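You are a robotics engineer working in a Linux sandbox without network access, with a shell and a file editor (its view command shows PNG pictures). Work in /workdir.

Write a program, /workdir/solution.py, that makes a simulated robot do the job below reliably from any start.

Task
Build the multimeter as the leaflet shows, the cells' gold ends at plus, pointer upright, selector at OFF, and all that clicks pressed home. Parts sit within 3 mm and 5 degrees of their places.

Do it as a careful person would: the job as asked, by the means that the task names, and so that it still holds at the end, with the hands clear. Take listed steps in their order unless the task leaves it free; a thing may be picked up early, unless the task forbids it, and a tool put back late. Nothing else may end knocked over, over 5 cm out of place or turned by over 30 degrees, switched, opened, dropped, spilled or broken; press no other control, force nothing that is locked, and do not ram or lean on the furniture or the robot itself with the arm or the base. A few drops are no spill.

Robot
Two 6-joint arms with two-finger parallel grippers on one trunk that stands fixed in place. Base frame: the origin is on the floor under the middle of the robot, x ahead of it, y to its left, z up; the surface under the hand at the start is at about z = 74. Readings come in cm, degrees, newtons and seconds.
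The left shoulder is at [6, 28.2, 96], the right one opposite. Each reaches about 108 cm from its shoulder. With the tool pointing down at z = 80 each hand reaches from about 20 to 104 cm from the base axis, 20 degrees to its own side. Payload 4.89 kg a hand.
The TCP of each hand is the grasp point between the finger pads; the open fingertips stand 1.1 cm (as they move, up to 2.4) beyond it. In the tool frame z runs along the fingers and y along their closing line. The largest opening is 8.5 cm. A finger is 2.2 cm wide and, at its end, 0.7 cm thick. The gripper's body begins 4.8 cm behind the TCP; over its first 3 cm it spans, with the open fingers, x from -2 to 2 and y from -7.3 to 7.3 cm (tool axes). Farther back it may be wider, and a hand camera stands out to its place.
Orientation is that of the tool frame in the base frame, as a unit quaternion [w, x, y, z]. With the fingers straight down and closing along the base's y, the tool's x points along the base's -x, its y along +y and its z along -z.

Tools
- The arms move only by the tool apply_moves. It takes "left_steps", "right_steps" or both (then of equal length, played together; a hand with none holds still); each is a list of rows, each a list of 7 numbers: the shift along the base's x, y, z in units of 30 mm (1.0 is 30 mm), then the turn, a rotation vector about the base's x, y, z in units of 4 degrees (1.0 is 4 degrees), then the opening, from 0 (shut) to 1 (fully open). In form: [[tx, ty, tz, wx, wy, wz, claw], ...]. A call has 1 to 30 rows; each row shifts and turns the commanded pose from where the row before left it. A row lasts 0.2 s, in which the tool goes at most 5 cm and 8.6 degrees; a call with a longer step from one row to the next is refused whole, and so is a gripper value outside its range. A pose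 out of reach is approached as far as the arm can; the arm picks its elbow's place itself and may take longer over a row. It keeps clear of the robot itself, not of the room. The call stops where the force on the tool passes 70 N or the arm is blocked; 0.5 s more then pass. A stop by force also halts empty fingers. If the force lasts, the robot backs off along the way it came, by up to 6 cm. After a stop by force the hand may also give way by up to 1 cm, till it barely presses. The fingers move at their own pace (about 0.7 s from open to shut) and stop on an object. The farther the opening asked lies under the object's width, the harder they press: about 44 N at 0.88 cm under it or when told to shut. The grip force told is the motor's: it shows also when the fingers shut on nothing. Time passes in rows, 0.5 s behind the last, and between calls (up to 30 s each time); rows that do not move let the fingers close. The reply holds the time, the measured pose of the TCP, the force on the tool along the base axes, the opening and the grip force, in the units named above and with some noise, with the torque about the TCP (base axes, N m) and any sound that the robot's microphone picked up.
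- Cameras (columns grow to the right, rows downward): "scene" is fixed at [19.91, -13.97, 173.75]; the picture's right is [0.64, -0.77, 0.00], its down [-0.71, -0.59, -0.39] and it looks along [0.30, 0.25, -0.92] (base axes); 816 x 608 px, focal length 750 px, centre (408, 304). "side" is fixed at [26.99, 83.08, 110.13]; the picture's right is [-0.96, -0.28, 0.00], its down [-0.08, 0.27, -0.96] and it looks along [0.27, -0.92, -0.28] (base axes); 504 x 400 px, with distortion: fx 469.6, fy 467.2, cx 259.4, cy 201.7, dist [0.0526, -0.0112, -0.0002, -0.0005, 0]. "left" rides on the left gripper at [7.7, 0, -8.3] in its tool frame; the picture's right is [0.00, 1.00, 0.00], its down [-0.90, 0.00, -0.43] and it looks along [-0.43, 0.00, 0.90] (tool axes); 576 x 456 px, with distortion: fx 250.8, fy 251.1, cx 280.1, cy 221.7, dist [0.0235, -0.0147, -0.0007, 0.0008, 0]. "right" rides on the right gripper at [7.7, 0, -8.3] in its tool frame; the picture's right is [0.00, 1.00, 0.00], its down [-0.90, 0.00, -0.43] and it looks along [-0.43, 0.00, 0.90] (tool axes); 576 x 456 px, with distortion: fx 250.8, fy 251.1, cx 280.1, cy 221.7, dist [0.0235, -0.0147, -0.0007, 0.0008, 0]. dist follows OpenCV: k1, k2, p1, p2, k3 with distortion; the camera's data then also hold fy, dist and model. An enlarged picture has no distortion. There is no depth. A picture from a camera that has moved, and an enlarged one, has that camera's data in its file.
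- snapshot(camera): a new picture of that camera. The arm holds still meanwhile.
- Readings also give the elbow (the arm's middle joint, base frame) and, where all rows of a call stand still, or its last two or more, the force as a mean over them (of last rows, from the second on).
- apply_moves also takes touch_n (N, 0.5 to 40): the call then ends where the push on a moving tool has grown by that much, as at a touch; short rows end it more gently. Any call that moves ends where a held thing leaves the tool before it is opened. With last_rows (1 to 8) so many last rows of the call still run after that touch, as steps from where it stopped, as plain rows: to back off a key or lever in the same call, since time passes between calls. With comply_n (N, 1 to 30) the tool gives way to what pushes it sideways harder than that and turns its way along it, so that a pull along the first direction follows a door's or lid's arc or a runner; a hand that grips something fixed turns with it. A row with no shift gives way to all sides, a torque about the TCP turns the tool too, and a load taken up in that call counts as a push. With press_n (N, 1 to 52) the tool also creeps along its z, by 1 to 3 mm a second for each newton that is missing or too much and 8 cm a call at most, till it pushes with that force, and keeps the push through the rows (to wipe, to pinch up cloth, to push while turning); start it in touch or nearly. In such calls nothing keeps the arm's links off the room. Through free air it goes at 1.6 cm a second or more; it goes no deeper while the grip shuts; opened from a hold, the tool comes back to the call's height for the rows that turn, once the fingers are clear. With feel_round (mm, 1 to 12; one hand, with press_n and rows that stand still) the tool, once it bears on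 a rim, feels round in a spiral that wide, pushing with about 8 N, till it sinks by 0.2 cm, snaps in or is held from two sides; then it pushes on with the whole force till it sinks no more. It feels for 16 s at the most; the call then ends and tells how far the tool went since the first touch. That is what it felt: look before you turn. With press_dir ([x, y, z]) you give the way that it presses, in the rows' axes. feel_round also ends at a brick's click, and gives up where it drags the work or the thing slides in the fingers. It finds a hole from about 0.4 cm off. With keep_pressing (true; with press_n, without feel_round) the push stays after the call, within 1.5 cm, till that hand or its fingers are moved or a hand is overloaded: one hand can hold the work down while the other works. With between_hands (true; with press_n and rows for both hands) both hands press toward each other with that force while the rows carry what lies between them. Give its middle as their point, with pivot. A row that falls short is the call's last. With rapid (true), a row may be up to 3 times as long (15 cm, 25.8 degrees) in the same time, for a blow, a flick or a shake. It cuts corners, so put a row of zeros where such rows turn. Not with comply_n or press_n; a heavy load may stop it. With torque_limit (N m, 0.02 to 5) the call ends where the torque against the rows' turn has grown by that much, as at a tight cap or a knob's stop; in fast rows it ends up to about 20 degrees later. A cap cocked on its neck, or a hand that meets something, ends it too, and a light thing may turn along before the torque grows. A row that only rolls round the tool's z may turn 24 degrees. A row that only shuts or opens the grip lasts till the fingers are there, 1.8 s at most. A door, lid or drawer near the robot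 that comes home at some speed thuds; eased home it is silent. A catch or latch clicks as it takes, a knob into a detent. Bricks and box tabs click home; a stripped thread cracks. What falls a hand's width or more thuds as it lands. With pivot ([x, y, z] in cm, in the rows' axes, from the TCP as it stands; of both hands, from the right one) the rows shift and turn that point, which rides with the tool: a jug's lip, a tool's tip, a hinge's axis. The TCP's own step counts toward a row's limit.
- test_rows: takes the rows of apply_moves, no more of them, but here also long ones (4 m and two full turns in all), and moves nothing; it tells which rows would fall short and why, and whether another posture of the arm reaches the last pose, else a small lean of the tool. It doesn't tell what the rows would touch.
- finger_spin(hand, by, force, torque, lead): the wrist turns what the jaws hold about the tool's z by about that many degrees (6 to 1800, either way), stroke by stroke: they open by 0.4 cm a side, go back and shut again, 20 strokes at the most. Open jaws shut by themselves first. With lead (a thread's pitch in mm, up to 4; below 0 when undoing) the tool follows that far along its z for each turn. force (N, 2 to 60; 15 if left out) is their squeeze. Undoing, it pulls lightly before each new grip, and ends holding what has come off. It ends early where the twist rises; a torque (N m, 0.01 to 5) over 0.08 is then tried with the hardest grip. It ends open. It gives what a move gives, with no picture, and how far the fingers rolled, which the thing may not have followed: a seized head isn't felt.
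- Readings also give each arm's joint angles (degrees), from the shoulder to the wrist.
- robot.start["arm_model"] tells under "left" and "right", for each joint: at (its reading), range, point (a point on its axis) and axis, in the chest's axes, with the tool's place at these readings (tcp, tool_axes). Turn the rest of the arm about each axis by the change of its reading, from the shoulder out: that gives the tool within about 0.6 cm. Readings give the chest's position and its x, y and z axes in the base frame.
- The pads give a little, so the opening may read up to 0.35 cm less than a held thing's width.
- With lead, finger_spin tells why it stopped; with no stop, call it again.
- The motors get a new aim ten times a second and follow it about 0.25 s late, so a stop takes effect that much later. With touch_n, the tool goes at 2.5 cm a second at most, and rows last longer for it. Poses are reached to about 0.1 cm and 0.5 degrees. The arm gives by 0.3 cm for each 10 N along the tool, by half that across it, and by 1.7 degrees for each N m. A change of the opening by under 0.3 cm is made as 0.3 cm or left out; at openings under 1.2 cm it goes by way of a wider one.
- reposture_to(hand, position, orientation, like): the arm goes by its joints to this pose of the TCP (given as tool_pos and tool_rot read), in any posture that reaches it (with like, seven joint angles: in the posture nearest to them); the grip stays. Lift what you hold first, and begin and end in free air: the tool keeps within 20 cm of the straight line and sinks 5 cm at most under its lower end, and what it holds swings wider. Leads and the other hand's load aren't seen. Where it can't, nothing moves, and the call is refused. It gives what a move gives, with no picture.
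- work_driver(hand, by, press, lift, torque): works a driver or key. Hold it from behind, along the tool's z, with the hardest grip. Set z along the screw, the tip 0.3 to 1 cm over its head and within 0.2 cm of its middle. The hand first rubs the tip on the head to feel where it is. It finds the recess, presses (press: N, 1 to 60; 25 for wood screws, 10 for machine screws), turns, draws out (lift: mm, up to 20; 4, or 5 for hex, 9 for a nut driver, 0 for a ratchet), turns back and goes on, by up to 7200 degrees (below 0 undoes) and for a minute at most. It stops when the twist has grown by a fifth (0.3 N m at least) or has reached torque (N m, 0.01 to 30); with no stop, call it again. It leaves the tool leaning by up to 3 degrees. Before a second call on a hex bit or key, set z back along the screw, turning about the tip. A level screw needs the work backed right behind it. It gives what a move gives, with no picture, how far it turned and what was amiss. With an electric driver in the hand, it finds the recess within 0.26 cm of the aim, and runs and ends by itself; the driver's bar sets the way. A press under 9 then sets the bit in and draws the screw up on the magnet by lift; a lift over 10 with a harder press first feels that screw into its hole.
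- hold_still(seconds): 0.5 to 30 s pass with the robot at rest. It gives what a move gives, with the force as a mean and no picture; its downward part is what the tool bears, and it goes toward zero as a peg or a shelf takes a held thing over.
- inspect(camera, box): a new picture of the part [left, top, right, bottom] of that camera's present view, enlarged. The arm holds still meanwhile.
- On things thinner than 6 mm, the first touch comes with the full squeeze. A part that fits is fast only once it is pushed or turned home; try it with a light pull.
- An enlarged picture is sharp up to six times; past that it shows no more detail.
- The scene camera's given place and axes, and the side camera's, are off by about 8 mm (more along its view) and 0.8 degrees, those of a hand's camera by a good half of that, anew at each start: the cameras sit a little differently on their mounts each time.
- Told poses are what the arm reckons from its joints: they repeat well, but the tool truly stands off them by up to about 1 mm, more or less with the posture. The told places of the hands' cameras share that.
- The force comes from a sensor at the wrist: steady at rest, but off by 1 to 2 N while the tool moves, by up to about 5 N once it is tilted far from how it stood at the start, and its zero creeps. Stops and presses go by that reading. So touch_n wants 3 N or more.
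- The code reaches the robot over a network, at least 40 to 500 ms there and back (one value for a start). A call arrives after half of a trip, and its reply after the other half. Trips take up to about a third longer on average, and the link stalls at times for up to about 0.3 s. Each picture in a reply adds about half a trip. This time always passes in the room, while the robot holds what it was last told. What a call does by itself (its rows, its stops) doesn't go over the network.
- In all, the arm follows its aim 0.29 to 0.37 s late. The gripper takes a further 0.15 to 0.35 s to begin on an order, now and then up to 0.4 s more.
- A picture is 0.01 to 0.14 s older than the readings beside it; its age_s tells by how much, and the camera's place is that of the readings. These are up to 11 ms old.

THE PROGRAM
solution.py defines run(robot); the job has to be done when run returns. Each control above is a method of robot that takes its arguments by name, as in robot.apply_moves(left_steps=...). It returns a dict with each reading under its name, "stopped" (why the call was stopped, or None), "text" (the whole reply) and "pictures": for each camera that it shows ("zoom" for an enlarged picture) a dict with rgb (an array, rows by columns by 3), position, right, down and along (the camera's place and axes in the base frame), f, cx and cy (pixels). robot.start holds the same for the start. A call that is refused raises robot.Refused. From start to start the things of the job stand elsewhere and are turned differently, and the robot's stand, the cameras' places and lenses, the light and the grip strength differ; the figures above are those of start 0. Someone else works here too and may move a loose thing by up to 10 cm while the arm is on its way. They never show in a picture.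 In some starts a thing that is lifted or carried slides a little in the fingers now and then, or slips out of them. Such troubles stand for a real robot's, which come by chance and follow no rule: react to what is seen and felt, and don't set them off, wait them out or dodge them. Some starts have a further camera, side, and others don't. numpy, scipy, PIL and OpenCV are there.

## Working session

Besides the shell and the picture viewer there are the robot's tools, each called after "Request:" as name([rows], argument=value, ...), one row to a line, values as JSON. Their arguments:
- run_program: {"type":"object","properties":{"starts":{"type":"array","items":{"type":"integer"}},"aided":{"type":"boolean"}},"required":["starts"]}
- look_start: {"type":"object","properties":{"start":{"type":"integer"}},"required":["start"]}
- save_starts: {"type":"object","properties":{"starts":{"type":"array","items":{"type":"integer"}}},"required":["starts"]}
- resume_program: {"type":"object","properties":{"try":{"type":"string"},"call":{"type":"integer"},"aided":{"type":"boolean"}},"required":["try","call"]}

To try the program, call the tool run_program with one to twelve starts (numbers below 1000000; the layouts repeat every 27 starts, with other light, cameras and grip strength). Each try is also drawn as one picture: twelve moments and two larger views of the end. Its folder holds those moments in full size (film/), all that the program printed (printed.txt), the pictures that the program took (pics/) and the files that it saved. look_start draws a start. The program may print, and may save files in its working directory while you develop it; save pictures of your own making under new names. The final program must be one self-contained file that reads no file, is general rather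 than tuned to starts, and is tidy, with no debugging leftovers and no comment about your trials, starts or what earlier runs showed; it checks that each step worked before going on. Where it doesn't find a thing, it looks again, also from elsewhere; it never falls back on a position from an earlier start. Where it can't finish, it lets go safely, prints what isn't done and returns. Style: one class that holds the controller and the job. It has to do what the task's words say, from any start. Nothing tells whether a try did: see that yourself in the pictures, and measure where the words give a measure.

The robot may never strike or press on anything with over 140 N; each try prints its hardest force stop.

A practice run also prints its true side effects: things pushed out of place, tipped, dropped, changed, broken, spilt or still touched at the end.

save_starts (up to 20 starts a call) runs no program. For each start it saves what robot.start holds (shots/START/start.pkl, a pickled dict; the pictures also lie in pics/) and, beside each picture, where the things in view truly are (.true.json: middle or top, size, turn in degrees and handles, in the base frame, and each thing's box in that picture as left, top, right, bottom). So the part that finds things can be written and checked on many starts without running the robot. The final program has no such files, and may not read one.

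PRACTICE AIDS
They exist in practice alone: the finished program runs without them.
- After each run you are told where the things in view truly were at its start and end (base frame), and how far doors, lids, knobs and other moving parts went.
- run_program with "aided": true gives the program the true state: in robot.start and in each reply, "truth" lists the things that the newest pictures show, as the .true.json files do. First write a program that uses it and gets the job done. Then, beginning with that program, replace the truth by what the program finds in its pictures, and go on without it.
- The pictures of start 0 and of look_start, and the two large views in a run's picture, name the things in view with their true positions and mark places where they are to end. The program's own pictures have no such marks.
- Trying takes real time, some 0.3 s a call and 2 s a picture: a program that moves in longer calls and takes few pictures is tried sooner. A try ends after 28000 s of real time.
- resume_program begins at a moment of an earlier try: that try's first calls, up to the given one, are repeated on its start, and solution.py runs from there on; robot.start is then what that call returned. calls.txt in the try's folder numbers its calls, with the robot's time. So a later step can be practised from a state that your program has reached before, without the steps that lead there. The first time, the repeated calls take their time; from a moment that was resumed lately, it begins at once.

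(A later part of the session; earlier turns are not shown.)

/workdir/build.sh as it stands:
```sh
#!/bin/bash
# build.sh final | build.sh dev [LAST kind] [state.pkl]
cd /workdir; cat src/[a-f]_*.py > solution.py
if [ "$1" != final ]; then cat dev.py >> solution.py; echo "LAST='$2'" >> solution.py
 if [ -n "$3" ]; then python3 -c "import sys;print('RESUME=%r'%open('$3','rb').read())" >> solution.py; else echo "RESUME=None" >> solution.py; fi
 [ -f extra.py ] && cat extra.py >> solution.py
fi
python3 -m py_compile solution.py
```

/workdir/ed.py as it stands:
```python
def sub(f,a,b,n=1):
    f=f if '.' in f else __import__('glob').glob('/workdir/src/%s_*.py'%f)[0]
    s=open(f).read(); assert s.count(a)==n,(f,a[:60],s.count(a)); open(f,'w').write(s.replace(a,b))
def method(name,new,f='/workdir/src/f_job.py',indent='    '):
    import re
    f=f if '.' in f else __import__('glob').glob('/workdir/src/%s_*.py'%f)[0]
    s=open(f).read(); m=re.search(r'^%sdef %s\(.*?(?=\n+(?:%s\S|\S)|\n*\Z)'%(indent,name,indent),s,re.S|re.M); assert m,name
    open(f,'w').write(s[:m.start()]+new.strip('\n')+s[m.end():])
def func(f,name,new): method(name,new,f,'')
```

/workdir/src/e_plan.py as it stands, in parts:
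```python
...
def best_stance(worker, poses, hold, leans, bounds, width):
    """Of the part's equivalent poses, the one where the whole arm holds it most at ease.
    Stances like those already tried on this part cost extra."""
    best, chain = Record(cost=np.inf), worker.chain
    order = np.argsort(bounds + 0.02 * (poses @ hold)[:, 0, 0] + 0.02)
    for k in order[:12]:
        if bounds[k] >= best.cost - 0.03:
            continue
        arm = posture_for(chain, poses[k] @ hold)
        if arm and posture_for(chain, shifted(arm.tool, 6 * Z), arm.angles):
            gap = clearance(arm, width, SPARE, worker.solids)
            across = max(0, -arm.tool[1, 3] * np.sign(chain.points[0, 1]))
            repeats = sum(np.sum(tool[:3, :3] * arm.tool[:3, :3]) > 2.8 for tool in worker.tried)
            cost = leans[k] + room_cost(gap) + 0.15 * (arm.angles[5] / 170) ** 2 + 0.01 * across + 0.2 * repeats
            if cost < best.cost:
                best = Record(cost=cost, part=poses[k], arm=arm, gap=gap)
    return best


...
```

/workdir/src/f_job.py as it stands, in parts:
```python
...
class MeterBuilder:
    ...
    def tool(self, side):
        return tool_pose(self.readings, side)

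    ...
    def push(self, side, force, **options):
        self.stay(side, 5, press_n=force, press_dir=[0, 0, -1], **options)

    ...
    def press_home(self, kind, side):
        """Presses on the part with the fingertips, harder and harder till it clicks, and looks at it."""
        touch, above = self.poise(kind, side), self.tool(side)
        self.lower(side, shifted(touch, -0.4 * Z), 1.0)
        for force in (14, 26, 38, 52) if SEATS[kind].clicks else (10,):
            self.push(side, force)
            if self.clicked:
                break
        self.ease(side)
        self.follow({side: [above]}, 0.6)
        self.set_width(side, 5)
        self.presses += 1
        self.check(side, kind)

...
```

Request:
run_program(starts=[18], aided=true)

```text
start 18: the program ran to its end; ended at 241 s after 129 calls; force stops 0; side effects: none; picture: runs/021_start18/film.png
truly, at the start (base frame, cm): meter case middle [44.1, 4.0, 76.3], turned -90.0 degrees; block battery middle [36.2, 13.3, 76.2], turned -174.0 degrees; switch rotor middle [35.4, -28.1, 75.5], turned -2.0 degrees; scale plate middle [46.8, 29.5, 76.3], turned -90.0 degrees; round cell middle [27.8, 34.2, 75.6], turned -137.0 degrees; round cell middle [25.9, 25.9, 75.6], turned -54.0 degrees; battery cover middle [53.6, 20.0, 77.0], turned -95.0 degrees; range board middle [39.4, 29.5, 77.8], turned -90.0 degrees; meter fuse middle [22.0, 16.3, 74.3], turned -114.0 degrees; buzzer middle [23.1, 21.0, 74.7], turned 167.0 degrees; zero trimmer middle [43.7, -28.8, 75.6], turned -75.0 degrees; range panel middle [43.1, -11.0, 76.5], turned -93.0 degrees; range selector middle [50.0, -21.4, 75.9], turned -174.0 degrees; zero wheel middle [37.1, -19.9, 75.6], turned -94.0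 degrees; red jack middle [22.2, -13.6, 74.7], turned -111.0 degrees; black jack middle [27.3, -4.4, 75.6], turned -72.0 degrees
truly, at the end (base frame, cm): meter case middle [44.1, 3.9, 76.3], turned -90.0 degrees; block battery middle [36.2, 13.3, 76.2], turned -174.0 degrees; switch rotor middle [35.4, -28.1, 75.5], turned -2.0 degrees; scale plate middle [46.8, 29.5, 76.3], turned -90.0 degrees; round cell middle [37.3, 1.2, 76.4], turned -90.0 degrees; round cell middle [37.2, 6.6, 76.4], turned -90.0 degrees; battery cover middle [53.6, 20.0, 77.0], turned -95.0 degrees; range board middle [39.4, 29.5, 77.8], turned -90.0 degrees; meter fuse middle [22.0, 16.3, 74.3], turned -114.0 degrees; buzzer middle [23.1, 21.0, 74.7], turned 167.0 degrees; zero trimmer middle [43.7, -28.8, 75.6], turned -75.0 degrees; range panel middle [43.1, -11.0, 76.5], turned -93.0 degrees; range selector middle [50.0, -21.4, 75.9], turned -175.0 degrees; zero wheel middle [37.1, -19.9, 75.6], turned -94.0 degrees; red jack middle [22.2, -13.6, 74.7], turned -111.0 degrees; black jack middle [27.3, -4.4, 75.6], turned -72.0 degrees
```

```bash
cd /workdir; cut -c1-220 runs/021_start18/log.txt | head -70
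```

```text
#2      l [43.98, 21.97, 117.96] F[-0.1, -0.1, 0.1] w2.56/0.0 r [43.99, -22.02, 117.95] F[0.4, 0.0, -0.2] w2.6/0.0 
#5      l [43.98, 21.97, 117.96] F[0.0, 0.1, 0.0] w8.53/0.1 r [43.99, -22.02, 117.94] F[0.1, -0.1, -0.1] w8.53/0.0 
#26     {'touch_n': 5} l [39.05, 19.11, 77.36] F[0.5, -0.3, 0.0] w1.32/0.0 ['stopped in row 14 (left hand): TOUCH']
#27     {'touch_n': 5} l [39.04, 19.11, 77.36] F[0.3, -0.2, -0.1] w1.32/0.1 ['stopped in row 4 (left hand): TOUCH']
#32     {'touch_n': 5} r [34.99, -14.99, 77.31] F[-0.7, 0.0, 0.6] w1.32/0.0 ['stopped in row 14 (right hand): TOUCH']
#33     {'touch_n': 5} r [34.99, -14.98, 77.31] F[-0.8, 0.1, 0.4] w1.32/0.0 ['stopped in row 5 (right hand): TOUCH']
#35 ready; bench [44.01  4.04 74.94] missing []
#35   truth case err [-0.07 -0.26  0.09] tilt 0 vs 0 in case [-0.26  0.07  1.37]
#35   truth fuse err [0.06 0.02 0.52] tilt 115 vs 180 in case [-12.41 -22.11  -0.64]
#35 ===== first_cell t 66.1 cpu 34
#41   close first_cell moved [ 0.04 -0.03 -0.01] tilt 90 merit 0.92 match 0.97  
#41   truth first_cell err [-0.03  0.02  0.05] tilt 90 vs 0 in case [-22.04 -18.27   0.65]
#41   plan S0.7 left lean 10/10 gap 0.37/0.22 w1.45 tip [ 0.16 -0.   -0.08]
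#44   fit pick [[-0.    0.01  0.06] [ 0.1 -0.1  0.2] m0.98 n138]
#44   fit pick [[0.   0.01 0.05] [ 0.2 -0.2  0.2] m0.98 n414]
#46     {'touch_n': 5} l [26.09, 25.62, 77.9] F[0.3, -0.5, -0.1] w2.64/0.0 
#47      l [26.09, 25.62, 77.9] F[0.0, -0.6, 0.1] w1.4/21.7 
#51     {'touch_n': 5} l [37.22, 6.03, 80.43] F[-0.3, 0.0, -0.3] w1.4/21.5 
#55   fit sight [[-0.24  0.07  0.  ] [-0.   0.   0.4] m0.83 n460] [[0.03 0.03 0.01] [-0.  -0.1  0.4] m0.97 n195] off seat [ 0.28 -0.    1.9 ] [ 0.  -0.2  0. ]
#58   fit sight [[ 0.01 -0.    0.03] [-0.  0.  0.] m0.85 n452] [[ 0.03 -0.03 -0.05] [-0.   0.4 -0.5] m0.97 n175] off seat [ 0.01 -0.02  1.49] [-0.   0.7 -0.4]
#60     {'touch_n': 5} l [37.25, 6.31, 79.27] F[-0.1, -0.5, -1.5] w1.4/21.2 ['stopped in row 10 (left hand): TOUCH']
#61     {'touch_n': 5} l [37.26, 6.31, 79.27] F[-0.1, -0.3, -0.4] w1.4/21.2 ['stopped in row 5 (left hand): TOUCH']
#62     {'press_n': 10} l [37.24, 6.31, 78.82] F[-1.4, 0.8, 5.9] w1.4/21.8 ['heard: snap']
#62   push first_cell held 10 0.64 -> 0.19 CLICK
#64      l [37.24, 6.31, 78.82] F[-0.1, 0.3, -0.3] w1.84/0.0 
#67   fit sight [[ 0.02 -0.01  0.02] [-0.   0.   0.3] m0.86 n510] [[-0.01 -0.01  0.02] [-0.   1.2 -0. ] m0.98 n249] off seat [-0.01  0.01  0.22] [-0.   1.1 -0.2]
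#67   truth first_cell err [0.03 0.02 0.1 ] tilt 91 vs 1 in case [-2.67 -6.88  1.54]
#68      l [37.24, 6.34, 81.36] F[-0.2, -0.1, -0.6] w0.0/42.1 
#71     {'touch_n': 5} l [37.27, 6.64, 79.65] F[0.3, -0.6, 1.0] w0.0/41.6 ['stopped in row 11 (left hand): TOUCH']
#72     {'touch_n': 5} l [37.26, 6.6, 79.65] F[0.0, -0.7, 0.9] w0.0/42.2 ['stopped in row 4 (left hand): TOUCH']
#73     {'press_n': 14} l [37.24, 6.59, 79.48] F[-1.4, -0.4, 12.9] w0.0/41.7 
#73   push first_cell tips 14 0.18 -> 0.01 CLICK
#77      l [37.19, 6.64, 81.53] F[-0.1, -0.6, -0.3] w4.96/0.0 
#79   fit sight [[0.02 0.02 0.01] [-0.  0. -0.] m0.83 n601] [[ 0.01  0.02 -0.14] [-0. -1. -0.] m0.98 n244] off seat [-0.02  0.    0.1 ] [ 0.   0.1 -0.2]
#79   truth first_cell err [0.05 0.01 0.06] tilt 90 vs 0 in case [-2.69 -6.89  1.45]
#79 ===== second_cell t 161.9 cpu 55
#87   close second_cell moved [ 0.02 -0.03  0.01] tilt 90 merit 0.93 match 0.98  
#87   truth second_cell err [0.02 0.03 0.07] tilt 90 vs 114 in case [-30.33 -16.18   0.64]
#87   plan S1.1 right lean 10/10 gap 0.32/0.21 w1.45 tip [-0.16  0.   -0.02]
#89   TROUBLE second_cell no free way for the right hand ['pick', 'travel']
#89 ===== second_cell t 183.0 cpu 59
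#95   close second_cell moved [ 0.    0.02 -0.02] tilt 90 merit 0.92 match 0.97  
#95   truth second_cell err [0.02 0.04 0.05] tilt 90 vs 114 in case [-30.33 -16.18   0.64]
#95   plan S1.1 left lean 20/20 gap 0.40/0.26 w1.45 tip [ 0.06 -0.    0.36]
#98   fit pick [[ 0.01 -0.    0.05] [-0.1 -0.1 -0.1] m0.95 n135]
#98   fit pick [[0.   0.   0.03] [-0.1 -0.1 -0.1] m0.97 n408]
#100     {'touch_n': 5} l [28.2, 34.6, 77.99] F[-0.1, -1.6, 1.1] w2.6/0.0 
#101      l [28.19, 34.6, 77.99] F[0.1, -1.9, 1.2] w1.4/16.8 
#105     {'touch_n': 5} l [37.26, 1.68, 80.59] F[0.3, -0.9, 0.1] w1.4/17.0 
#109   fit sight [[-0.04 -0.04  0.03] [-0.   0.   0.1] m0.72 n542] [[-0.05 -0.01  0.01] [-0.   0.2 -0.2] m0.96 n186] off seat [-0.01  0.    1.91] [-0.   0.4 -0.1]
#111     {'touch_n': 5} l [37.26, 1.74, 79.32] F[0.9, -1.4, 0.2] w1.4/17.0 ['stopped in row 11 (left hand): TOUCH']
#112     {'touch_n': 5} l [37.29, 1.74, 79.29] F[0.3, -1.2, -0.3] w1.4/17.1 ['stopped in row 5 (left hand): TOUCH']
#113     {'press_n': 10} l [37.27, 1.72, 79.11] F[-1.1, -0.7, 8.1] w1.4/17.3 
#113   push second_cell held 10 0.61 -> 0.43 
#115      l [37.3, 1.73, 79.01] F[0.4, -1.2, 0.5] w1.84/0.1 
#118   fit sight [[-0.    0.02  0.03] [-0.  0. -0.] m0.73 n558] [[-0.02  0.02  0.07] [-0.  -3.6 -0. ] m0.94 n278] off seat [-0.03  0.01  0.49] [-0.  -3.6 -0.1]
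#118   truth second_cell err [-0.04  0.07  0.08] tilt 86 vs 112 in case [ 2.75 -6.8   1.83]
#119      l [37.28, 1.74, 81.46] F[0.2, -1.2, 0.5] w0.0/38.0 
#122     {'touch_n': 5} l [37.28, 1.19, 80.0] F[-0.3, -0.4, 0.3] w0.0/42.3 ['stopped in row 6 (left hand): TOUCH']
#123     {'touch_n': 5} l [37.26, 1.23, 79.99] F[-0.5, -0.3, 0.7] w0.0/41.7 ['stopped in row 5 (left hand): TOUCH']
#124     {'press_n': 14} l [37.28, 1.16, 79.49] F[-0.7, -0.1, 11.5] w0.0/41.5 ['heard: snap']
#124   push second_cell tips 14 0.51 -> 0.01 CLICK
#127      l [37.18, 1.27, 81.33] F[-0.5, -0.4, 0.1] w5.04/0.1 
#129   fit sight [[0.   0.01 0.03] [-0.  0.  0.] m0.77 n745] [[ 0.01 -0.   -0.4 ] [-0.   3.6  0.2] m0.97 n236] off seat [-0.03  0.    0.09] [-0.   0.   0.1]
#129   truth second_cell err [-0.04  0.06  0.08] tilt 90 vs 110 in case [ 2.75 -6.81  1.43]
```

```bash
cd /workdir; python3 - <<'E'
from ed import *
F='f'
sub('e',"+ 0.01 * across +","+ 0.0008 * across ** 2 +")
sub(F,'''            self.push(side, force)
            if self.clicked:
                break
''','''            clicked, height = self.clicked, self.tool(side)[2, 3]
            self.push(side, force)
            if clicked and height - self.tool(side)[2, 3] < 0.07:
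                break
''')
sub(F,"harder and harder till it clicks, and looks at it.","ever harder till it has clicked and sinks no more, and looks at it.")
E
./build.sh dev
```

```text
(no output)
```

Request:
run_program(starts=[0,3,4,8,9,10,12,13,19,21,22,23], aided=true)

```text
start 0: the program ran to its end; ended at 1031 s after 597 calls; force stops 0; side effects: none; picture: runs/022_start0/film.png
truly, at the start (base frame, cm): meter case middle [59.1, 4.0, 76.3], turned -90.0 degrees; block battery middle [50.9, 17.9, 76.2], turned -133.0 degrees; switch rotor middle [53.3, -15.5, 75.5], turned 114.0 degrees; scale plate middle [61.8, 29.5, 76.3], turned -90.0 degrees; round cell middle [45.1, 29.0, 76.5], turned -90.0 degrees; round cell middle [41.0, 22.5, 75.6], turned -67.0 degrees; battery cover middle [68.6, 20.0, 77.0], turned -95.0 degrees; range board middle [54.4, 29.5, 77.8], turned -90.0 degrees; meter fuse middle [42.4, -22.9, 75.6], turned 98.0 degrees; buzzer middle [64.1, -29.9, 74.7], turned 0.0 degrees; zero trimmer middle [39.8, -18.1, 75.6], turned -169.0 degrees; range panel middle [41.6, 5.2, 76.5], turned 167.0 degrees; range selector middle [48.5, -9.3, 75.9], turned -89.0 degrees; zero wheel middle [54.3, -5.2, 75.6], turned 36.0 degrees; red jack middle [48.7, -13.1, 75.6], turned -5.0 degrees; black jack middle [47.6, -32.9, 74.7], turned -178.0 degrees
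truly, at the end (base frame, cm): meter case middle [59.4, 3.9, 76.3], turned -90.0 degrees; block battery middle [54.9, 3.9, 76.6], turned -90.0 degrees; switch rotor middle [59.4, 4.2, 77.0], turned -179.0 degrees; scale plate middle [65.0, 3.9, 77.2], turned -90.0 degrees; round cell middle [52.6, 1.2, 76.4], turned -90.0 degrees; round cell middle [52.6, 6.6, 76.4], turned -90.0 degrees; battery cover middle [68.6, 20.0, 77.0], turned -95.0 degrees; range board middle [59.4, 3.9, 77.8], turned -90.0 degrees; meter fuse middle [60.6, 7.5, 77.1], turned -90.0 degrees; buzzer middle [58.4, 7.0, 77.1], turned 75.0 degrees; zero trimmer middle [59.4, 1.2, 77.9], turned -91.0 degrees; range panel middle [41.6, 5.2, 76.5], turned 167.0 degrees; range selector middle [48.5, -9.3, 75.9], turned -89.0 degrees; zero wheel middle [54.3, -5.2, 75.6], turned 36.0 degrees; red jack middle [48.7, -13.1, 75.6], turned -5.0 degrees; black jack middle [47.6, -32.9, 74.7], turned -178.0 degrees
Not done, because no grip was found: pointer, panel, window, cover, red_jack, black_jack, wheel, selector

start 3: the program ran to its end; ended at 1784 s after 979 calls; force stops 0; side effects: none; picture: runs/022_start3/film.png
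truly, at the start (base frame, cm): meter case middle [44.1, 4.0, 76.3], turned -90.0 degrees; block battery middle [38.5, 18.2, 76.2], turned -57.0 degrees; switch rotor middle [23.1, -28.2, 74.6], turned 95.0 degrees; scale plate middle [46.8, 29.5, 76.3], turned -90.0 degrees; round cell middle [20.2, 20.2, 74.7], turned 152.0 degrees; round cell middle [27.9, 13.2, 75.6], turned -51.0 degrees; battery cover middle [53.6, 20.0, 77.0], turned -95.0 degrees; range board middle [39.4, 29.5, 77.8], turned -90.0 degrees; meter fuse middle [25.8, 0.1, 75.2], turned -12.0 degrees; buzzer middle [32.0, -4.7, 75.6], turned -31.0 degrees; zero trimmer middle [53.6, -26.4, 75.6], turned -40.0 degrees; range panel middle [43.1, -11.0, 76.5], turned -93.0 degrees; range selector middle [41.1, -23.0, 75.9], turned -93.0 degrees; zero wheel middle [49.7, -25.6, 75.6], turned -71.0 degrees; red jack middle [36.3, -17.6, 75.6], turned 136.0 degrees; black jack middle [35.4, -23.9, 75.6], turned 68.0 degrees
truly, at the end (base frame, cm): meter case middle [44.8, 4.2, 76.3], turned -90.0 degrees; block battery middle [40.3, 4.2, 76.6], turned -90.0 degrees; switch rotor middle [44.8, 4.5, 77.0], turned 132.0 degrees; scale plate middle [50.4, 4.3, 77.2], turned -90.0 degrees; round cell middle [38.0, 1.5, 76.4], turned -90.0 degrees; round cell middle [37.9, 6.9, 76.4], turned -90.0 degrees; battery cover middle [39.2, 4.2, 77.5], turned -90.0 degrees; range board middle [44.8, 4.2, 77.8], turned -90.0 degrees; meter fuse middle [46.0, 7.8, 77.1], turned -90.0 degrees; buzzer middle [43.8, 7.3, 77.1], turned -31.0 degrees; range panel middle [44.8, 4.2, 76.9], turned -90.0 degrees; range selector middle [44.8, 4.5, 79.6], turned -89.0 degrees; zero wheel middle [44.8, 1.5, 79.2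], turned 20.0 degrees; red jack middle [46.1, -0.4, 78.8], turned -176.0 degrees; black jack middle [43.5, -0.4, 78.8], turned -124.0 degrees; meter movement middle [49.4, 4.2, 76.7], turned -90.0 degrees

start 4: the program ran to its end; ended at 1754 s after 909 calls; force stops 0; side effects: none; picture: runs/022_start4/film.png
truly, at the start (base frame, cm): meter case middle [49.1, -1.0, 76.3], turned -90.0 degrees; block battery middle [45.1, 12.1, 76.2], turned 87.0 degrees; switch rotor middle [56.8, -26.9, 75.5], turned -10.0 degrees; scale plate middle [51.8, 24.5, 76.3], turned -90.0 degrees; round cell middle [30.3, 17.7, 75.6], turned 157.0 degrees; round cell middle [31.4, 15.4, 75.8], turned -2.0 degrees; battery cover middle [58.6, 15.0, 77.0], turned -95.0 degrees; range board middle [44.4, 24.5, 77.8], turned -90.0 degrees; meter fuse middle [31.0, 2.6, 75.2], turned 96.0 degrees; buzzer middle [45.2, -25.4, 75.6], turned 69.0 degrees; zero trimmer middle [27.9, -29.4, 74.7], turned 136.0 degrees; range panel middle [48.1, -16.0, 76.5], turned -93.0 degrees; range selector middle [51.8, -26.8, 75.9], turned -156.0 degrees; zero wheel middle [31.0, -5.3, 75.6], turned 129.0 degrees; red jack middle [34.6, -30.8, 75.6], turned -159.0 degrees; black jack middle [61.3, -31.3, 75.6], turned 179.0 degrees
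truly, at the end (base frame, cm): meter case middle [49.8, -0.8, 76.3], turned -89.0 degrees; block battery middle [45.3, -0.8, 76.6], turned 91.0 degrees; switch rotor middle [49.8, -0.5, 77.0], turned 65.0 degrees; scale plate middle [55.4, -0.7, 77.2], turned -89.0 degrees; round cell middle [43.0, -3.6, 76.4], turned -89.0 degrees; round cell middle [42.9, 1.8, 76.4], turned -90.0 degrees; battery cover middle [44.2, -0.8, 77.5], turned -89.0 degrees; range board middle [49.8, -0.8, 77.8], turned -89.0 degrees; meter fuse middle [50.9, 2.7, 77.1], turned 91.0 degrees; buzzer middle [48.7, 2.3, 77.1], turned 40.0 degrees; zero trimmer middle [49.8, -3.5, 77.9], turned 91.0 degrees; range panel middle [49.8, -0.8, 76.9], turned -89.0 degrees; range selector middle [49.8, -0.5, 79.6], turned -89.0 degrees; zero wheel middle [49.8, -3.5, 79.2], turned -141.0 degrees; red jack middle [51.1, -5.4, 78.8], turned -176.0 degrees; black jack middle [48.5, -5.4, 78.8], turned 164.0 degrees

start 8: the program ran to its end; ended at 1903 s after 970 calls; force stops 0; side effects: none; picture: runs/022_start8/film.png
truly, at the start (base frame, cm): meter case middle [44.1, 4.0, 76.3], turned -90.0 degrees; block battery middle [56.2, 18.2, 76.2], turned -167.0 degrees; switch rotor middle [46.3, -29.3, 75.2], turned -69.0 degrees; scale plate middle [46.8, 29.5, 76.3], turned -90.0 degrees; round cell middle [25.2, 22.4, 75.6], turned -71.0 degrees; round cell middle [28.7, 14.2, 75.6], turned -36.0 degrees; battery cover middle [54.6, 29.6, 77.0], turned -101.0 degrees; range board middle [39.4, 29.5, 77.8], turned -90.0 degrees; meter fuse middle [48.8, -24.2, 75.2], turned -3.0 degrees; buzzer middle [40.8, -20.4, 75.6], turned 145.0 degrees; zero trimmer middle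 [30.0, -30.9, 75.6], turned -72.0 degrees; range panel middle [43.1, -11.0, 76.5], turned -93.0 degrees; range selector middle [34.6, -16.4, 75.9], turned -79.0 degrees; zero wheel middle [23.3, -6.4, 74.7], turned 154.0 degrees; red jack middle [34.4, -21.5, 75.6], turned 11.0 degrees; black jack middle [31.6, -21.1, 75.6], turned 30.0 degrees
truly, at the end (base frame, cm): meter case middle [44.5, 3.8, 76.3], turned -90.0 degrees; block battery middle [40.0, 3.8, 76.6], turned -90.0 degrees; switch rotor middle [44.5, 4.1, 77.0], turned 91.0 degrees; scale plate middle [50.1, 3.9, 77.2], turned -90.0 degrees; round cell middle [37.6, 6.5, 76.4], turned -90.0 degrees; round cell middle [37.6, 1.1, 76.4], turned -90.0 degrees; battery cover middle [54.6, 29.6, 77.0], turned -101.0 degrees; range board middle [44.5, 3.8, 77.8], turned -90.0 degrees; buzzer middle [43.5, 6.9, 77.1], turned 146.0 degrees; zero trimmer middle [44.5, 1.1, 77.9], turned -91.0 degrees; range panel middle [44.5, 3.8, 76.9], turned -90.0 degrees; range selector middle [34.6, -16.4, 75.9], turned -79.0 degrees; zero wheel middle [23.3, -6.4, 74.7], turned 154.0 degrees; red jack middle [34.5, -21.5, 75.6], turned 83.0 degrees; black jack middle [31.6, -21.0, 75.6], turned 114.0 degrees; meter movement middle [49.1, 3.8, 76.7], turned -90.0 degrees
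Not done, because the part was not found: window, cover, red_jack, black_jack, wheel, selector

start 9: the program ran to its end; ended at 1917 s after 1097 calls; force stops 1, the hardest at 70 N; side effects: none; picture: runs/022_start9/film.png
truly, at the start (base frame, cm): meter case middle [43.6, -0.8, 76.3], turned -89.0 degrees; block battery middle [37.6, 13.0, 76.2], turned 121.0 degrees; switch rotor middle [23.9, -26.1, 75.1], turned 78.0 degrees; scale plate middle [45.8, 24.8, 76.3], turned -89.0 degrees; round cell middle [22.4, 27.2, 75.3], turned -16.0 degrees; round cell middle [26.0, 10.5, 75.6], turned -41.0 degrees; battery cover middle [52.8, 15.4, 77.0], turned -94.0 degrees; range board middle [38.4, 24.6, 77.8], turned -89.0 degrees; meter fuse middle [23.1, -7.8, 74.8], turned -159.0 degrees; buzzer middle [28.4, -8.0, 75.6], turned -167.0 degrees; zero trimmer middle [21.5, -19.5, 74.7], turned 104.0 degrees; range panel middle [42.9, -15.8, 76.5], turned -92.0 degrees; range selector middle [36.2, -32.8, 75.9], turned -36.0 degrees; zero wheel middle [49.1, -34.4, 74.8], turned -5.0 degrees; red jack middle [26.1, -31.0, 75.6], turned 94.0 degrees; black jack middle [21.3, -10.7, 74.7], turned 125.0 degrees
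truly, at the end (base frame, cm): meter case middle [44.1, -0.7, 76.3], turned -88.0 degrees; block battery middle [39.6, -0.9, 76.6], turned 92.0 degrees; switch rotor middle [44.1, -0.4, 77.0], turned 124.0 degrees; scale plate middle [49.7, -0.5, 77.2], turned -88.0 degrees; round cell middle [37.4, -3.6, 76.4], turned -88.0 degrees; round cell middle [37.2, 1.8, 76.4], turned -88.0 degrees; battery cover middle [38.5, -0.9, 77.5], turned -88.0 degrees; range board middle [44.1, -0.7, 77.8], turned -88.0 degrees; meter fuse middle [45.2, 2.9, 77.1], turned -88.0 degrees; buzzer middle [43.0, 2.4, 77.1], turned -165.0 degrees; zero trimmer middle [44.2, -3.4, 77.9], turned 91.0 degrees; range panel middle [44.1, -0.7, 76.9], turned -88.0 degrees; range selector middle [44.1, -0.4, 79.6], turned -88.0 degrees; zero wheel middle [44.2, -3.4, 79.2], turned 83.0 degrees; red jack middle [45.6, -5.3, 78.8], turned 128.0 degrees; black jack middle [43.0, -5.3, 78.8], turned -12.0 degrees

start 10: the program ran to its end; ended at 1595 s after 897 calls; force stops 1, the hardest at 145 N; side effects: none; picture: runs/022_start10/film.png
truly, at the start (base frame, cm): meter case middle [47.1, -0.1, 76.3], turned -89.0 degrees; block battery middle [46.4, 11.6, 76.2], turned 13.0 degrees; switch rotor middle [57.3, -24.8, 75.5], turned 48.0 degrees; scale plate middle [49.2, 25.4, 76.3], turned -89.0 degrees; round cell middle [28.5, 18.6, 75.6], turned -52.0 degrees; round cell middle [28.2, 12.6, 75.6], turned -42.0 degrees; battery cover middle [56.2, 16.1, 77.0], turned -94.0 degrees; range board middle [41.8, 25.3, 77.8], turned -89.0 degrees; meter fuse middle [39.4, -21.2, 75.2], turned 137.0 degrees; buzzer middle [47.9, -26.6, 75.6], turned 14.0 degrees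; zero trimmer middle [34.5, 0.6, 75.6], turned -30.0 degrees; range panel middle [41.6, -11.6, 76.5], turned -11.0 degrees; range selector middle [46.6, -32.0, 75.9], turned 78.0 degrees; zero wheel middle [32.2, -5.9, 75.6], turned -59.0 degrees; red jack middle [53.5, -34.5, 74.7], turned -2.0 degrees; black jack middle [29.2, -2.2, 75.6], turned -177.0 degrees
truly, at the end (base frame, cm): meter case middle [47.7, -0.3, 76.3], turned -88.0 degrees; block battery middle [43.1, -0.5, 76.6], turned 92.0 degrees; scale plate middle [53.2, -0.2, 77.2], turned -88.0 degrees; round cell middle [40.7, 2.1, 76.4], turned -88.0 degrees; round cell middle [40.9, -3.3, 76.4], turned -88.0 degrees; battery cover middle [42.1, -0.5, 77.5], turned -88.0 degrees; range board middle [47.7, -0.3, 77.8], turned -88.0 degrees; buzzer middle [46.5, 2.7, 77.1], turned 17.0 degrees; zero trimmer middle [47.7, -3.0, 77.9], turned 92.0 degrees; range panel middle [47.7, -0.3, 76.9], turned -88.0 degrees; range selector middle [47.6, 0.0, 79.6], turned -87.0 degrees; zero wheel middle [47.7, -3.0, 79.2], turned -117.0 degrees; red jack middle [49.1, -4.9, 78.8], turned -150.0 degrees; black jack middle [46.5, -5.0, 78.8], turned -138.0 degrees; meter movement middle [52.3, -0.2, 76.7], turned -88.0 degrees; meter pointer middle [53.2, -0.1, 77.8], turned -88.0 degrees

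start 12: the program ran to its end; ended at 2283 s after 1209 calls; force stops 0; side effects: none; picture: runs/022_start12/film.png
truly, at the start (base frame, cm): meter case middle [49.1, -1.0, 76.3], turned -90.0 degrees; block battery middle [48.6, 10.3, 76.2], turned -176.0 degrees; switch rotor middle [29.1, -17.4, 75.2], turned 122.0 degrees; scale plate middle [51.8, 24.5, 76.3], turned -90.0 degrees; round cell middle [30.8, 18.7, 75.6], turned -47.0 degrees; round cell middle [35.1, 15.0, 76.5], turned -90.0 degrees; battery cover middle [58.6, 15.0, 77.0], turned -95.0 degrees; range board middle [44.4, 24.5, 77.8], turned -90.0 degrees; meter fuse middle [34.9, 2.4, 75.2], turned 135.0 degrees; buzzer middle [63.4, -8.7, 74.7], turned 98.0 degrees; zero trimmer middle [43.0, -29.6, 75.6], turned 102.0 degrees; range panel middle [48.1, -16.0, 76.5], turned -93.0 degrees; range selector middle [39.6, -22.8, 75.9], turned 9.0 degrees; zero wheel middle [57.9, -32.1, 75.6], turned 46.0 degrees; red jack middle [39.8, -35.0, 74.7], turned -60.0 degrees; black jack middle [37.1, -16.9, 75.6], turned 25.0 degrees
truly, at the end (base frame, cm): meter case middle [50.1, -0.7, 76.3], turned -89.0 degrees; block battery middle [45.6, -0.9, 76.6], turned 92.0 degrees; scale plate middle [55.7, -0.6, 77.2], turned -89.0 degrees; round cell middle [43.2, 1.8, 76.4], turned -89.0 degrees; round cell middle [43.3, -3.6, 76.4], turned -88.0 degrees; battery cover middle [44.5, -0.9, 77.5], turned -89.0 degrees; range board middle [50.1, -0.7, 77.8], turned -89.0 degrees; meter fuse middle [51.2, 2.8, 77.1], turned 91.0 degrees; buzzer middle [49.0, 2.3, 77.1], turned 69.0 degrees; zero trimmer middle [50.2, -3.4, 77.9], turned -179.0 degrees; range panel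 middle [50.1, -0.7, 76.9], turned -89.0 degrees; range selector middle [39.7, -22.8, 75.9], turned 9.0 degrees; zero wheel middle [58.0, -32.1, 75.6], turned 46.0 degrees; red jack middle [39.8, -35.0, 74.7], turned -60.0 degrees; black jack middle [51.5, -5.3, 78.8], turned -77.0 degrees; meter movement middle [54.7, -0.6, 76.7], turned -89.0 degrees
Not done, because the part was not found: black_jack, wheel, selector

start 13: the program ran to its end; ended at 1797 s after 880 calls; force stops 0; side effects: none; picture: runs/022_start13/film.png
truly, at the start (base frame, cm): meter case middle [59.1, -1.0, 76.3], turned -90.0 degrees; block battery middle [57.7, 8.3, 76.2], turned 10.0 degrees; switch rotor middle [67.2, -26.8, 75.5], turned 141.0 degrees; scale plate middle [61.8, 24.5, 76.3], turned -90.0 degrees; round cell middle [41.4, 23.9, 75.6], turned 54.0 degrees; round cell middle [40.9, 10.0, 75.6], turned -43.0 degrees; battery cover middle [69.4, 24.4, 77.0], turned -94.0 degrees; range board middle [54.4, 24.5, 77.8], turned -90.0 degrees; meter fuse middle [50.4, -9.7, 75.2], turned -38.0 degrees; buzzer middle [64.1, -35.3, 74.7], turned -1.0 degrees; zero trimmer middle [40.6, -30.8, 75.6], turned -162.0 degrees; range panel middle [58.1, -16.0, 76.5], turned -93.0 degrees; range selector middle [73.0, -30.0, 75.8], turned -81.0 degrees; zero wheel middle [46.8, -33.5, 75.6], turned -147.0 degrees; red jack middle [44.0, -10.9, 75.6], turned 33.0 degrees; black jack middle [36.2, -22.0, 74.7], turned -100.0 degrees
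truly, at the end (base frame, cm): meter case middle [59.6, -1.8, 76.3], turned -90.0 degrees; block battery middle [55.0, -1.8, 76.7], turned 90.0 degrees; switch rotor middle [59.5, -1.5, 77.0], turned -91.0 degrees; scale plate middle [65.1, -1.8, 77.2], turned -90.0 degrees; round cell middle [52.7, -4.5, 76.4], turned -90.0 degrees; round cell middle [52.7, 0.9, 76.4], turned -90.0 degrees; battery cover middle [69.6, 24.0, 77.0], turned -91.0 degrees; range board middle [59.6, -1.8, 77.8], turned -90.0 degrees; meter fuse middle [60.8, 1.7, 77.1], turned -90.0 degrees; buzzer middle [58.6, 1.3, 77.1], turned 116.0 degrees; zero trimmer middle [59.5, -4.5, 77.9], turned 178.0 degrees; range panel middle [58.1, -16.0, 76.5], turned -94.0 degrees; range selector middle [73.2, -30.0, 75.7], turned -78.0 degrees; zero wheel middle [46.8, -33.5, 75.6], turned -146.0 degrees; red jack middle [44.1, -10.9, 75.6], turned 42.0 degrees; black jack middle [36.2, -22.0, 74.7], turned -100.0 degrees
Not done, because no free way for the right hand: panel, window, cover, red_jack, black_jack, wheel, selector

start 19: the program ran to its end; ended at 3110 s after 1304 calls; force stops 0; side effects: none; picture: runs/022_start19/film.png
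truly, at the start (base frame, cm): meter case middle [54.1, 4.0, 76.3], turned -90.0 degrees; block battery middle [45.9, 19.4, 76.2], turned -84.0 degrees; switch rotor middle [34.0, -19.5, 75.1], turned 103.0 degrees; scale plate middle [56.8, 29.5, 76.3], turned -90.0 degrees; round cell middle [37.4, 28.8, 75.9], turned 176.0 degrees; round cell middle [35.5, 20.2, 75.6], turned -66.0 degrees; battery cover middle [63.6, 20.0, 77.0], turned -95.0 degrees; range board middle [49.4, 29.5, 77.8], turned -90.0 degrees; meter fuse middle [31.1, 19.1, 74.3], turned 38.0 degrees; buzzer middle [38.5, -2.2, 75.6], turned -134.0 degrees; zero trimmer middle [39.3, 6.6, 75.6], turned -20.0 degrees; range panel middle [53.1, -11.0, 76.5], turned -93.0 degrees; range selector middle [63.3, -25.5, 75.9], turned 76.0 degrees; zero wheel middle [31.8, -6.9, 74.7], turned -160.0 degrees; red jack middle [37.9, 9.9, 75.6], turned 87.0 degrees; black jack middle [36.7, 2.6, 75.6], turned 8.0 degrees
truly, at the end (base frame, cm): meter case middle [55.4, 3.7, 76.3], turned -89.0 degrees; block battery middle [50.9, 3.6, 76.6], turned -89.0 degrees; switch rotor middle [55.4, 4.0, 77.0], turned 179.0 degrees; scale plate middle [60.9, 3.8, 77.2], turned -89.0 degrees; round cell middle [48.5, 6.3, 76.4], turned -89.0 degrees; round cell middle [48.6, 0.9, 76.4], turned -89.0 degrees; battery cover middle [49.8, 3.6, 77.5], turned -89.0 degrees; range board middle [55.4, 3.7, 77.8], turned -89.0 degrees; meter fuse middle [56.5, 7.2, 77.1], turned 91.0 degrees; buzzer middle [54.3, 6.8, 77.1], turned -134.0 degrees; zero trimmer middle [55.4, 1.0, 77.9], turned 90.0 degrees; range panel middle [55.4, 3.7, 76.9], turned -89.0 degrees; range selector middle [63.4, -25.5, 75.9], turned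 76.0 degrees; zero wheel middle [32.5, -6.9, 74.7], turned -143.0 degrees; red jack middle [56.7, -0.9, 78.8], turned -152.0 degrees; black jack middle [54.1, -0.9, 78.8], turned -153.0 degrees
Not done, because the part does not go in: wheel, selector

start 21: the program ran to its end; ended at 347 s after 169 calls; force stops 0; side effects: none; picture: runs/022_start21/film.png
truly, at the start (base frame, cm): meter case middle [49.1, 4.0, 76.3], turned -90.0 degrees; block battery middle [51.6, 18.8, 76.2], turned -79.0 degrees; switch rotor middle [44.4, -28.4, 75.5], turned 165.0 degrees; scale plate middle [51.8, 29.5, 76.3], turned -90.0 degrees; round cell middle [30.2, 33.2, 75.6], turned 179.0 degrees; round cell middle [31.1, 19.6, 75.6], turned -62.0 degrees; battery cover middle [58.6, 20.0, 77.0], turned -95.0 degrees; range board middle [44.4, 29.5, 77.8], turned -90.0 degrees; meter fuse middle [39.1, -20.7, 75.2], turned -114.0 degrees; buzzer middle [50.2, -30.5, 74.7], turned -174.0 degrees; zero trimmer middle [44.2, -20.2, 75.6], turned -81.0 degrees; range panel middle [56.5, -14.9, 76.5], turned -10.0 degrees; range selector middle [61.2, -22.6, 75.9], turned 107.0 degrees; zero wheel middle [61.0, -2.5, 75.6], turned -37.0 degrees; red jack middle [39.4, -8.1, 75.6], turned 47.0 degrees; black jack middle [47.5, -19.5, 75.6], turned 166.0 degrees
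truly, at the end (base frame, cm): meter case middle [49.1, 4.0, 76.3], turned -90.0 degrees; block battery middle [51.6, 18.8, 76.2], turned -79.0 degrees; switch rotor middle [44.4, -28.4, 75.5], turned 164.0 degrees; scale plate middle [51.8, 29.5, 76.3], turned -90.0 degrees; round cell middle [42.3, 6.7, 76.4], turned -90.0 degrees; round cell middle [31.1, 19.6, 75.6], turned -62.0 degrees; battery cover middle [58.6, 20.0, 77.0], turned -95.0 degrees; range board middle [44.4, 29.5, 77.8], turned -90.0 degrees; meter fuse middle [39.1, -20.7, 75.2], turned -114.0 degrees; buzzer middle [50.2, -30.5, 74.7], turned -174.0 degrees; zero trimmer middle [44.2, -20.2, 75.6], turned -81.0 degrees; range panel middle [56.5, -14.9, 76.5], turned -10.0 degrees; range selector middle [61.2, -22.6, 75.9], turned 107.0 degrees; zero wheel middle [61.0, -2.5, 75.6], turned -37.0 degrees; red jack middle [39.4, -8.1, 75.6], turned 47.0 degrees; black jack middle [47.5, -19.5, 75.6], turned 166.0 degrees
Not done, because the part is not where it was: second_cell, movement, battery, board, trimmer, buzzer, fuse, rotor, scale, pointer, panel, window, cover, red_jack, black_jack, wheel, selector

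start 22: the program ran to its end; ended at 1952 s after 891 calls; force stops 0; side effects: none; picture: runs/022_start22/film.png
truly, at the start (base frame, cm): meter case middle [43.7, -1.0, 76.3], turned -89.0 degrees; block battery middle [37.9, 14.6, 76.2], turned -65.0 degrees; switch rotor middle [26.0, -0.9, 75.5], turned -158.0 degrees; scale plate middle [46.2, 24.5, 76.3], turned -89.0 degrees; round cell middle [24.8, 29.1, 75.6], turned -154.0 degrees; round cell middle [25.0, 22.1, 75.6], turned -63.0 degrees; battery cover middle [54.2, 28.0, 77.0], turned -100.0 degrees; range board middle [38.8, 24.4, 77.8], turned -89.0 degrees; meter fuse middle [55.0, -31.6, 75.2], turned 158.0 degrees; buzzer middle [37.2, -23.6, 75.6], turned -164.0 degrees; zero trimmer middle [56.1, -7.5, 75.6], turned 0.0 degrees; range panel middle [42.8, -16.0, 76.5], turned -93.0 degrees; range selector middle [36.9, -29.5, 75.9], turned 127.0 degrees; zero wheel middle [47.8, -32.2, 75.6], turned -145.0 degrees; red jack middle [25.4, -22.9, 75.6], turned 21.0 degrees; black jack middle [43.8, -31.1, 75.6], turned -11.0 degrees
truly, at the end (base frame, cm): meter case middle [44.4, -1.0, 76.3], turned -89.0 degrees; block battery middle [39.9, -1.1, 76.6], turned -89.0 degrees; switch rotor middle [44.4, -0.7, 77.0], turned 113.0 degrees; scale plate middle [50.0, -0.9, 77.2], turned -89.0 degrees; round cell middle [37.6, -3.8, 76.4], turned -89.0 degrees; round cell middle [37.5, 1.6, 76.4], turned -89.0 degrees; battery cover middle [38.8, -1.1, 77.5], turned 91.0 degrees; range board middle [44.4, -1.0, 77.8], turned -89.0 degrees; buzzer middle [43.4, 2.1, 77.1], turned 167.0 degrees; zero trimmer middle [44.5, -3.7, 77.9], turned 2.0 degrees; range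 panel middle [44.4, -1.0, 76.9], turned -89.0 degrees; range selector middle [44.4, -0.7, 79.6], turned -89.0 degrees; zero wheel middle [44.5, -3.7, 79.2], turned -55.0 degrees; red jack middle [45.8, -5.6, 78.8], turned -173.0 degrees; black jack middle [43.2, -5.6, 78.8], turned 139.0 degrees; meter movement middle [49.0, -0.9, 76.7], turned -89.0 degrees

start 23: the program ran to its end; ended at 1731 s after 942 calls; force stops 0; side effects: none; picture: runs/022_start23/film.png
truly, at the start (base frame, cm): meter case middle [54.0, -0.8, 76.3], turned 89.0 degrees; block battery middle [41.0, 11.9, 76.2], turned -85.0 degrees; switch rotor middle [28.0, -9.3, 75.2], turned -86.0 degrees; scale plate middle [50.9, 25.2, 76.3], turned -89.0 degrees; round cell middle [32.5, 28.8, 75.8], turned 101.0 degrees; round cell middle [32.9, 8.7, 75.6], turned -75.0 degrees; battery cover middle [57.9, 15.8, 77.0], turned -94.0 degrees; range board middle [43.5, 25.0, 77.8], turned -89.0 degrees; meter fuse middle [30.2, -3.1, 75.2], turned 131.0 degrees; buzzer middle [36.8, -10.4, 75.6], turned 179.0 degrees; zero trimmer middle [37.6, -7.5, 75.6], turned -179.0 degrees; range panel middle [48.1, -15.4, 76.5], turned -92.0 degrees; range selector middle [60.6, -25.8, 75.9], turned 160.0 degrees; zero wheel middle [40.7, -26.9, 75.6], turned -158.0 degrees; red jack middle [31.7, 0.7, 75.6], turned -177.0 degrees; black jack middle [51.5, -24.5, 75.6], turned 18.0 degrees
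truly, at the end (base frame, cm): meter case middle [54.8, -0.6, 76.3], turned 88.0 degrees; block battery middle [59.3, -0.7, 76.6], turned -92.0 degrees; switch rotor middle [54.8, -1.0, 77.0], turned -92.0 degrees; scale plate middle [49.2, -0.5, 77.2], turned 88.0 degrees; round cell middle [61.6, -3.5, 76.4], turned 89.0 degrees; round cell middle [61.7, 1.9, 76.4], turned 88.0 degrees; battery cover middle [60.4, -0.8, 77.5], turned -92.0 degrees; range board middle [54.8, -0.6, 77.8], turned 88.0 degrees; meter fuse middle [53.5, -4.0, 77.1], turned 88.0 degrees; buzzer middle [55.7, -3.8, 77.1], turned 176.0 degrees; zero trimmer middle [54.9, 2.1, 77.9], turned -1.0 degrees; range panel middle [54.8, -0.6, 76.9], turned 88.0 degrees; range selector middle [54.8, -0.9, 79.6], turned 89.0 degrees; zero wheel middle [54.9, 2.1, 79.2], turned -69.0 degrees; red jack middle [53.6, 4.0, 78.8], turned 32.0 degrees; black jack middle [56.2, 3.9, 78.8], turned 123.0 degrees
```

```bash
cd /workdir; cat > sm.sh <<'E'
#!/bin/bash
for d in runs/$1_*; do echo "== $d $(grep -c . $d/calls.txt) $(head -c 150 $d/printed.txt)"; grep -h "TROUBLE\|STOCK\|NOT THERE\|END\|pop\|thud\|Error\|leant" $d/log.txt | sed 's/; the commanded pose is now the measured one//; s/stopped in row [0-9]* //' | cut -c1-${2:-170} | uniq -f1 | head -${3:-14}; done
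E
chmod +x sm.sh; ./sm.sh 022
```

```text
== runs/022_start0 597 Not done, because no grip was found: pointer, panel, window, cover, red_jack, black_jack, wheel, selector
#540   close pointer moved [ 1.55 -3.72 -1.3 ] tilt 0 merit 0.40 match 0.33  NOT THERE
#552   TROUBLE pointer the fingers did not close on the part ['pick']
#559   close pointer moved [ 1.67 -1.81 -0.12] tilt 0 merit 0.36 match 0.30  NOT THERE
#565   TROUBLE pointer no grip was found ['plan', 'plan']
#597 END seated 10 t 1031.4
== runs/022_start10 897 
#390   TROUBLE fuse the fingers did not close on the part ['pick']
#397   close fuse moved [-0.36 -0.44 -0.03] tilt 90 merit -0.50 match 0.00  NOT THERE
#897 END seated 18 t 1594.7
== runs/022_start12 1209 Not done, because the part was not found: black_jack, wheel, selector
#135   TROUBLE movement the part is not where it was ['pick']
#142   close movement moved [-1.51 -1.66  0.8 ] tilt 90 merit -0.43 match 0.03  NOT THERE
#272   TROUBLE board (left hand): the held thing left the tool ['press_home', 'follow']
#495   TROUBLE rotor the part is not where it was ['pick']
#554   close pointer moved [ 2.14 -3.85 -1.31] tilt 0 merit 0.34 match 0.25  NOT THERE
#566   TROUBLE pointer the fingers did not close on the part ['pick']
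#810   TROUBLE red_jack the part does not go home []
#819   close red_jack moved [ 0.07 -0.02 -0.08] tilt 1 merit 0.45 match 0.98 LEANS NOT THERE
#846   TROUBLE red_jack the part does not go home []
#922   close red_jack moved [ 0.1   0.01 -0.06] tilt 1 merit 0.44 match 0.98 LEANS NOT THERE
#949   TROUBLE red_jack the part does not go home []
#997   STOCK ['black_jack'] moved {}
#1013   TROUBLE black_jack the part was not found ['locate']
#1029   STOCK ['black_jack'] moved {}
== runs/022_start13 880 Not done, because no free way for the right hand: panel, window, cover, red_jack, black_jack, wheel, selector
#348   TROUBLE buzzer the part is not where it was ['pick']
#355   close buzzer moved [ 0.    0.   -0.21] tilt 180 merit -0.50 match 0.00  NOT THERE
#370   TROUBLE buzzer the part left the fingers ['put_down', 'travel', 'follow']
#657   TROUBLE panel the part does not go in ['insert']
#728   TROUBLE clearing the part left the fingers ['let_go', 'put_down', 'travel']
#737   TROUBLE panel no free way for the right hand ['pick', 'travel']
#793   TROUBLE panel the part does not go in ['insert']
#862   TROUBLE panel the part is not where it should be ['insert', 'align', 'sight']
#880   TROUBLE panel no free way for the right hand ['pick', 'travel']
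#880 END seated 11 t 1797.1
== runs/022_start19 1304 Not done, because the part does not go in: wheel, selector
#157   TROUBLE movement the part is not where it was ['pick']
#164   close movement moved [-1.79 -1.8   0.46] tilt 90 merit -0.50 match 0.08  NOT THERE
#170   close movement moved [-3.28 -5.1  -0.  ] tilt 180 merit 0.28 match 0.37  NOT THERE
#184   STOCK [] moved {'rotor': array([-1.2 , -0.14, -0.  ])}
#304   TROUBLE board (left hand): the held thing left the tool ['press_home', 'follow']
#875   TROUBLE wheel the part does not go in ['insert']
#1304 END seated 16 t 3109.8
== runs/022_start21 169 Not done, because the part is not where it was: second_cell, movement, battery, board, trimmer, buzzer, fuse, rotor, scale, pointer, panel, window, co
#84   close second_cell moved [0.8  0.88 1.04] tilt 90 merit 0.15 match 0.48  NOT THERE
#90   TROUBLE second_cell no grip was found ['plan', 'plan']
#102   TROUBLE second_cell the fingers did not close on the part ['pick']
#167   TROUBLE second_cell the part is not where it was ['pick']
#169 END seated 1 t 346.8
== runs/022_start22 891 
#239   TROUBLE board (left hand): the held thing left the tool ['press_home', 'follow']
#891 END seated 18 t 1951.8
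== runs/022_start23 942 
#153   TROUBLE movement the part is not where it was ['pick']
#160   close movement moved [-1.63 -2.95  0.46] tilt 90 merit -0.44 match 0.11  NOT THERE
#432   TROUBLE fuse the part does not go home []
#769     {'touch_n': 5} r [49.46, -23.47, 77.46] F[0.5, 0.4, 0.5] w2.63/0.0 ['the right forearm leant on something, up to 59 N', 'hardest press of base, trunk or arm so f
#770      r [49.27, -23.48, 78.83] F[1.2, 1.7, -0.2] w1.4/13.4 ['the right forearm leant on something, up to 82 N', 'hardest press of base, trunk or arm so far: 82 N', 's
#801   TROUBLE black_jack the part does not go home []
#942 END seated 18 t 1731.2
== runs/022_start3 979 
#85   close second_cell moved [ 0.47  1.38 -0.18] tilt 113 merit 0.38 match 0.53 LEANS NOT THERE
#91   close second_cell moved [3.15 0.78 5.55] tilt 90 merit 0.10 match 0.33  NOT THERE
#105   STOCK [] moved {}
#113   close second_cell moved [0.49 0.09 1.69] tilt 90 merit 0.27 match 0.40  NOT THERE
#127   STOCK [] moved {}
#232   TROUBLE movement (left hand): the held thing left the tool ['press_home', 'follow']
#456   TROUBLE fuse the part left the fingers ['insert', 'travel', 'follow']
#519   TROUBLE rotor the part left the fingers ['insert', 'travel', 'follow']
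#526   close rotor moved [-1.05 -1.19 -0.09] tilt 90 merit -0.36 match 0.09  NOT THERE
#834   TROUBLE black_jack no free way for the left hand ['insert', 'travel']
#979 END seated 18 t 1783.7
== runs/022_start4 909 
#131   TROUBLE movement no free way for the right hand ['pick', 'travel']
#281   TROUBLE board (left hand): the held thing left the tool ['press_home', 'follow']
#320   TROUBLE trimmer the fingers did not close on the part ['pick']
#909 END seated 18 t 1754.1
== runs/022_start8 970 Not done, because the part was not found: window, cover, red_jack, black_jack, wheel, selector
#180   TROUBLE movement (left hand): the held thing left the tool ['press_home', 'follow']
#303   TROUBLE trimmer something is in the way of the fingers ['pick']
#569   TROUBLE panel the part left the fingers ['insert', 'travel', 'follow']
#631   TROUBLE window the part left the fingers ['insert', 'travel', 'follow']
#638   close window moved [ 0.38 -1.65 -0.81] tilt 0 merit 0.38 match 0.36  NOT THERE
#644   close window moved [ 0.37 -1.63 -0.81] tilt 0 merit 0.40 match 0.37  NOT THERE
#658   STOCK [] moved {}
#666   close window moved [ 0.35  0.86 -0.01] tilt 0 merit 0.41 match 0.38  NOT THERE
#680   STOCK [] moved {}
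#688   close window moved [ 0.32  0.82 -0.01] tilt 0 merit 0.40 match 0.37  NOT THERE
#688   TROUBLE window the part was not found ['locate']
#694   close window moved [ 0.36  0.85 -0.01] tilt 0 merit 0.41 match 0.38  NOT THERE
#700   close window moved [0.3  0.8  0.02] tilt 0 merit 0.42 match 0.40  NOT THERE
#714   STOCK [] moved {}
== runs/022_start9 1097 
#267   TROUBLE board (left hand): the held thing left the tool ['press_home', 'follow']
#310   TROUBLE trimmer the fingers did not close on the part ['pick']
#331   TROUBLE trimmer no free way for the right hand ['pick', 'travel']
#845   TROUBLE black_jack the fingers did not close on the part ['pick']
#854   close black_jack moved [-1.91  0.6  -0.1 ] tilt 90 merit -0.15 match 0.26  NOT THERE
#904   close wheel moved [ 0.09 -0.21 -0.  ] tilt 90 merit 0.29 match 0.49  NOT THERE
#910   close wheel moved [ 0.09 -0.22 -0.1 ] tilt 90 merit 0.44 match 0.58  NOT THERE
#924   STOCK [] moved {}
#932   close wheel moved [ 0.1  -0.23 -0.  ] tilt 90 merit 0.36 match 0.52  NOT THERE
#946   STOCK [] moved {'selector': array([-0.13,  0.04,  2.12])}
#954   close wheel moved [ 0.1  -0.24  0.18] tilt 0 merit 0.32 match 0.33  NOT THERE
#954   TROUBLE wheel the part was not found ['locate']
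#960   close wheel moved [ 0.06 -0.09  0.22] tilt 90 merit 0.41 match 0.51  NOT THERE
#969   TROUBLE wheel the part is not where it was ['pick']
```

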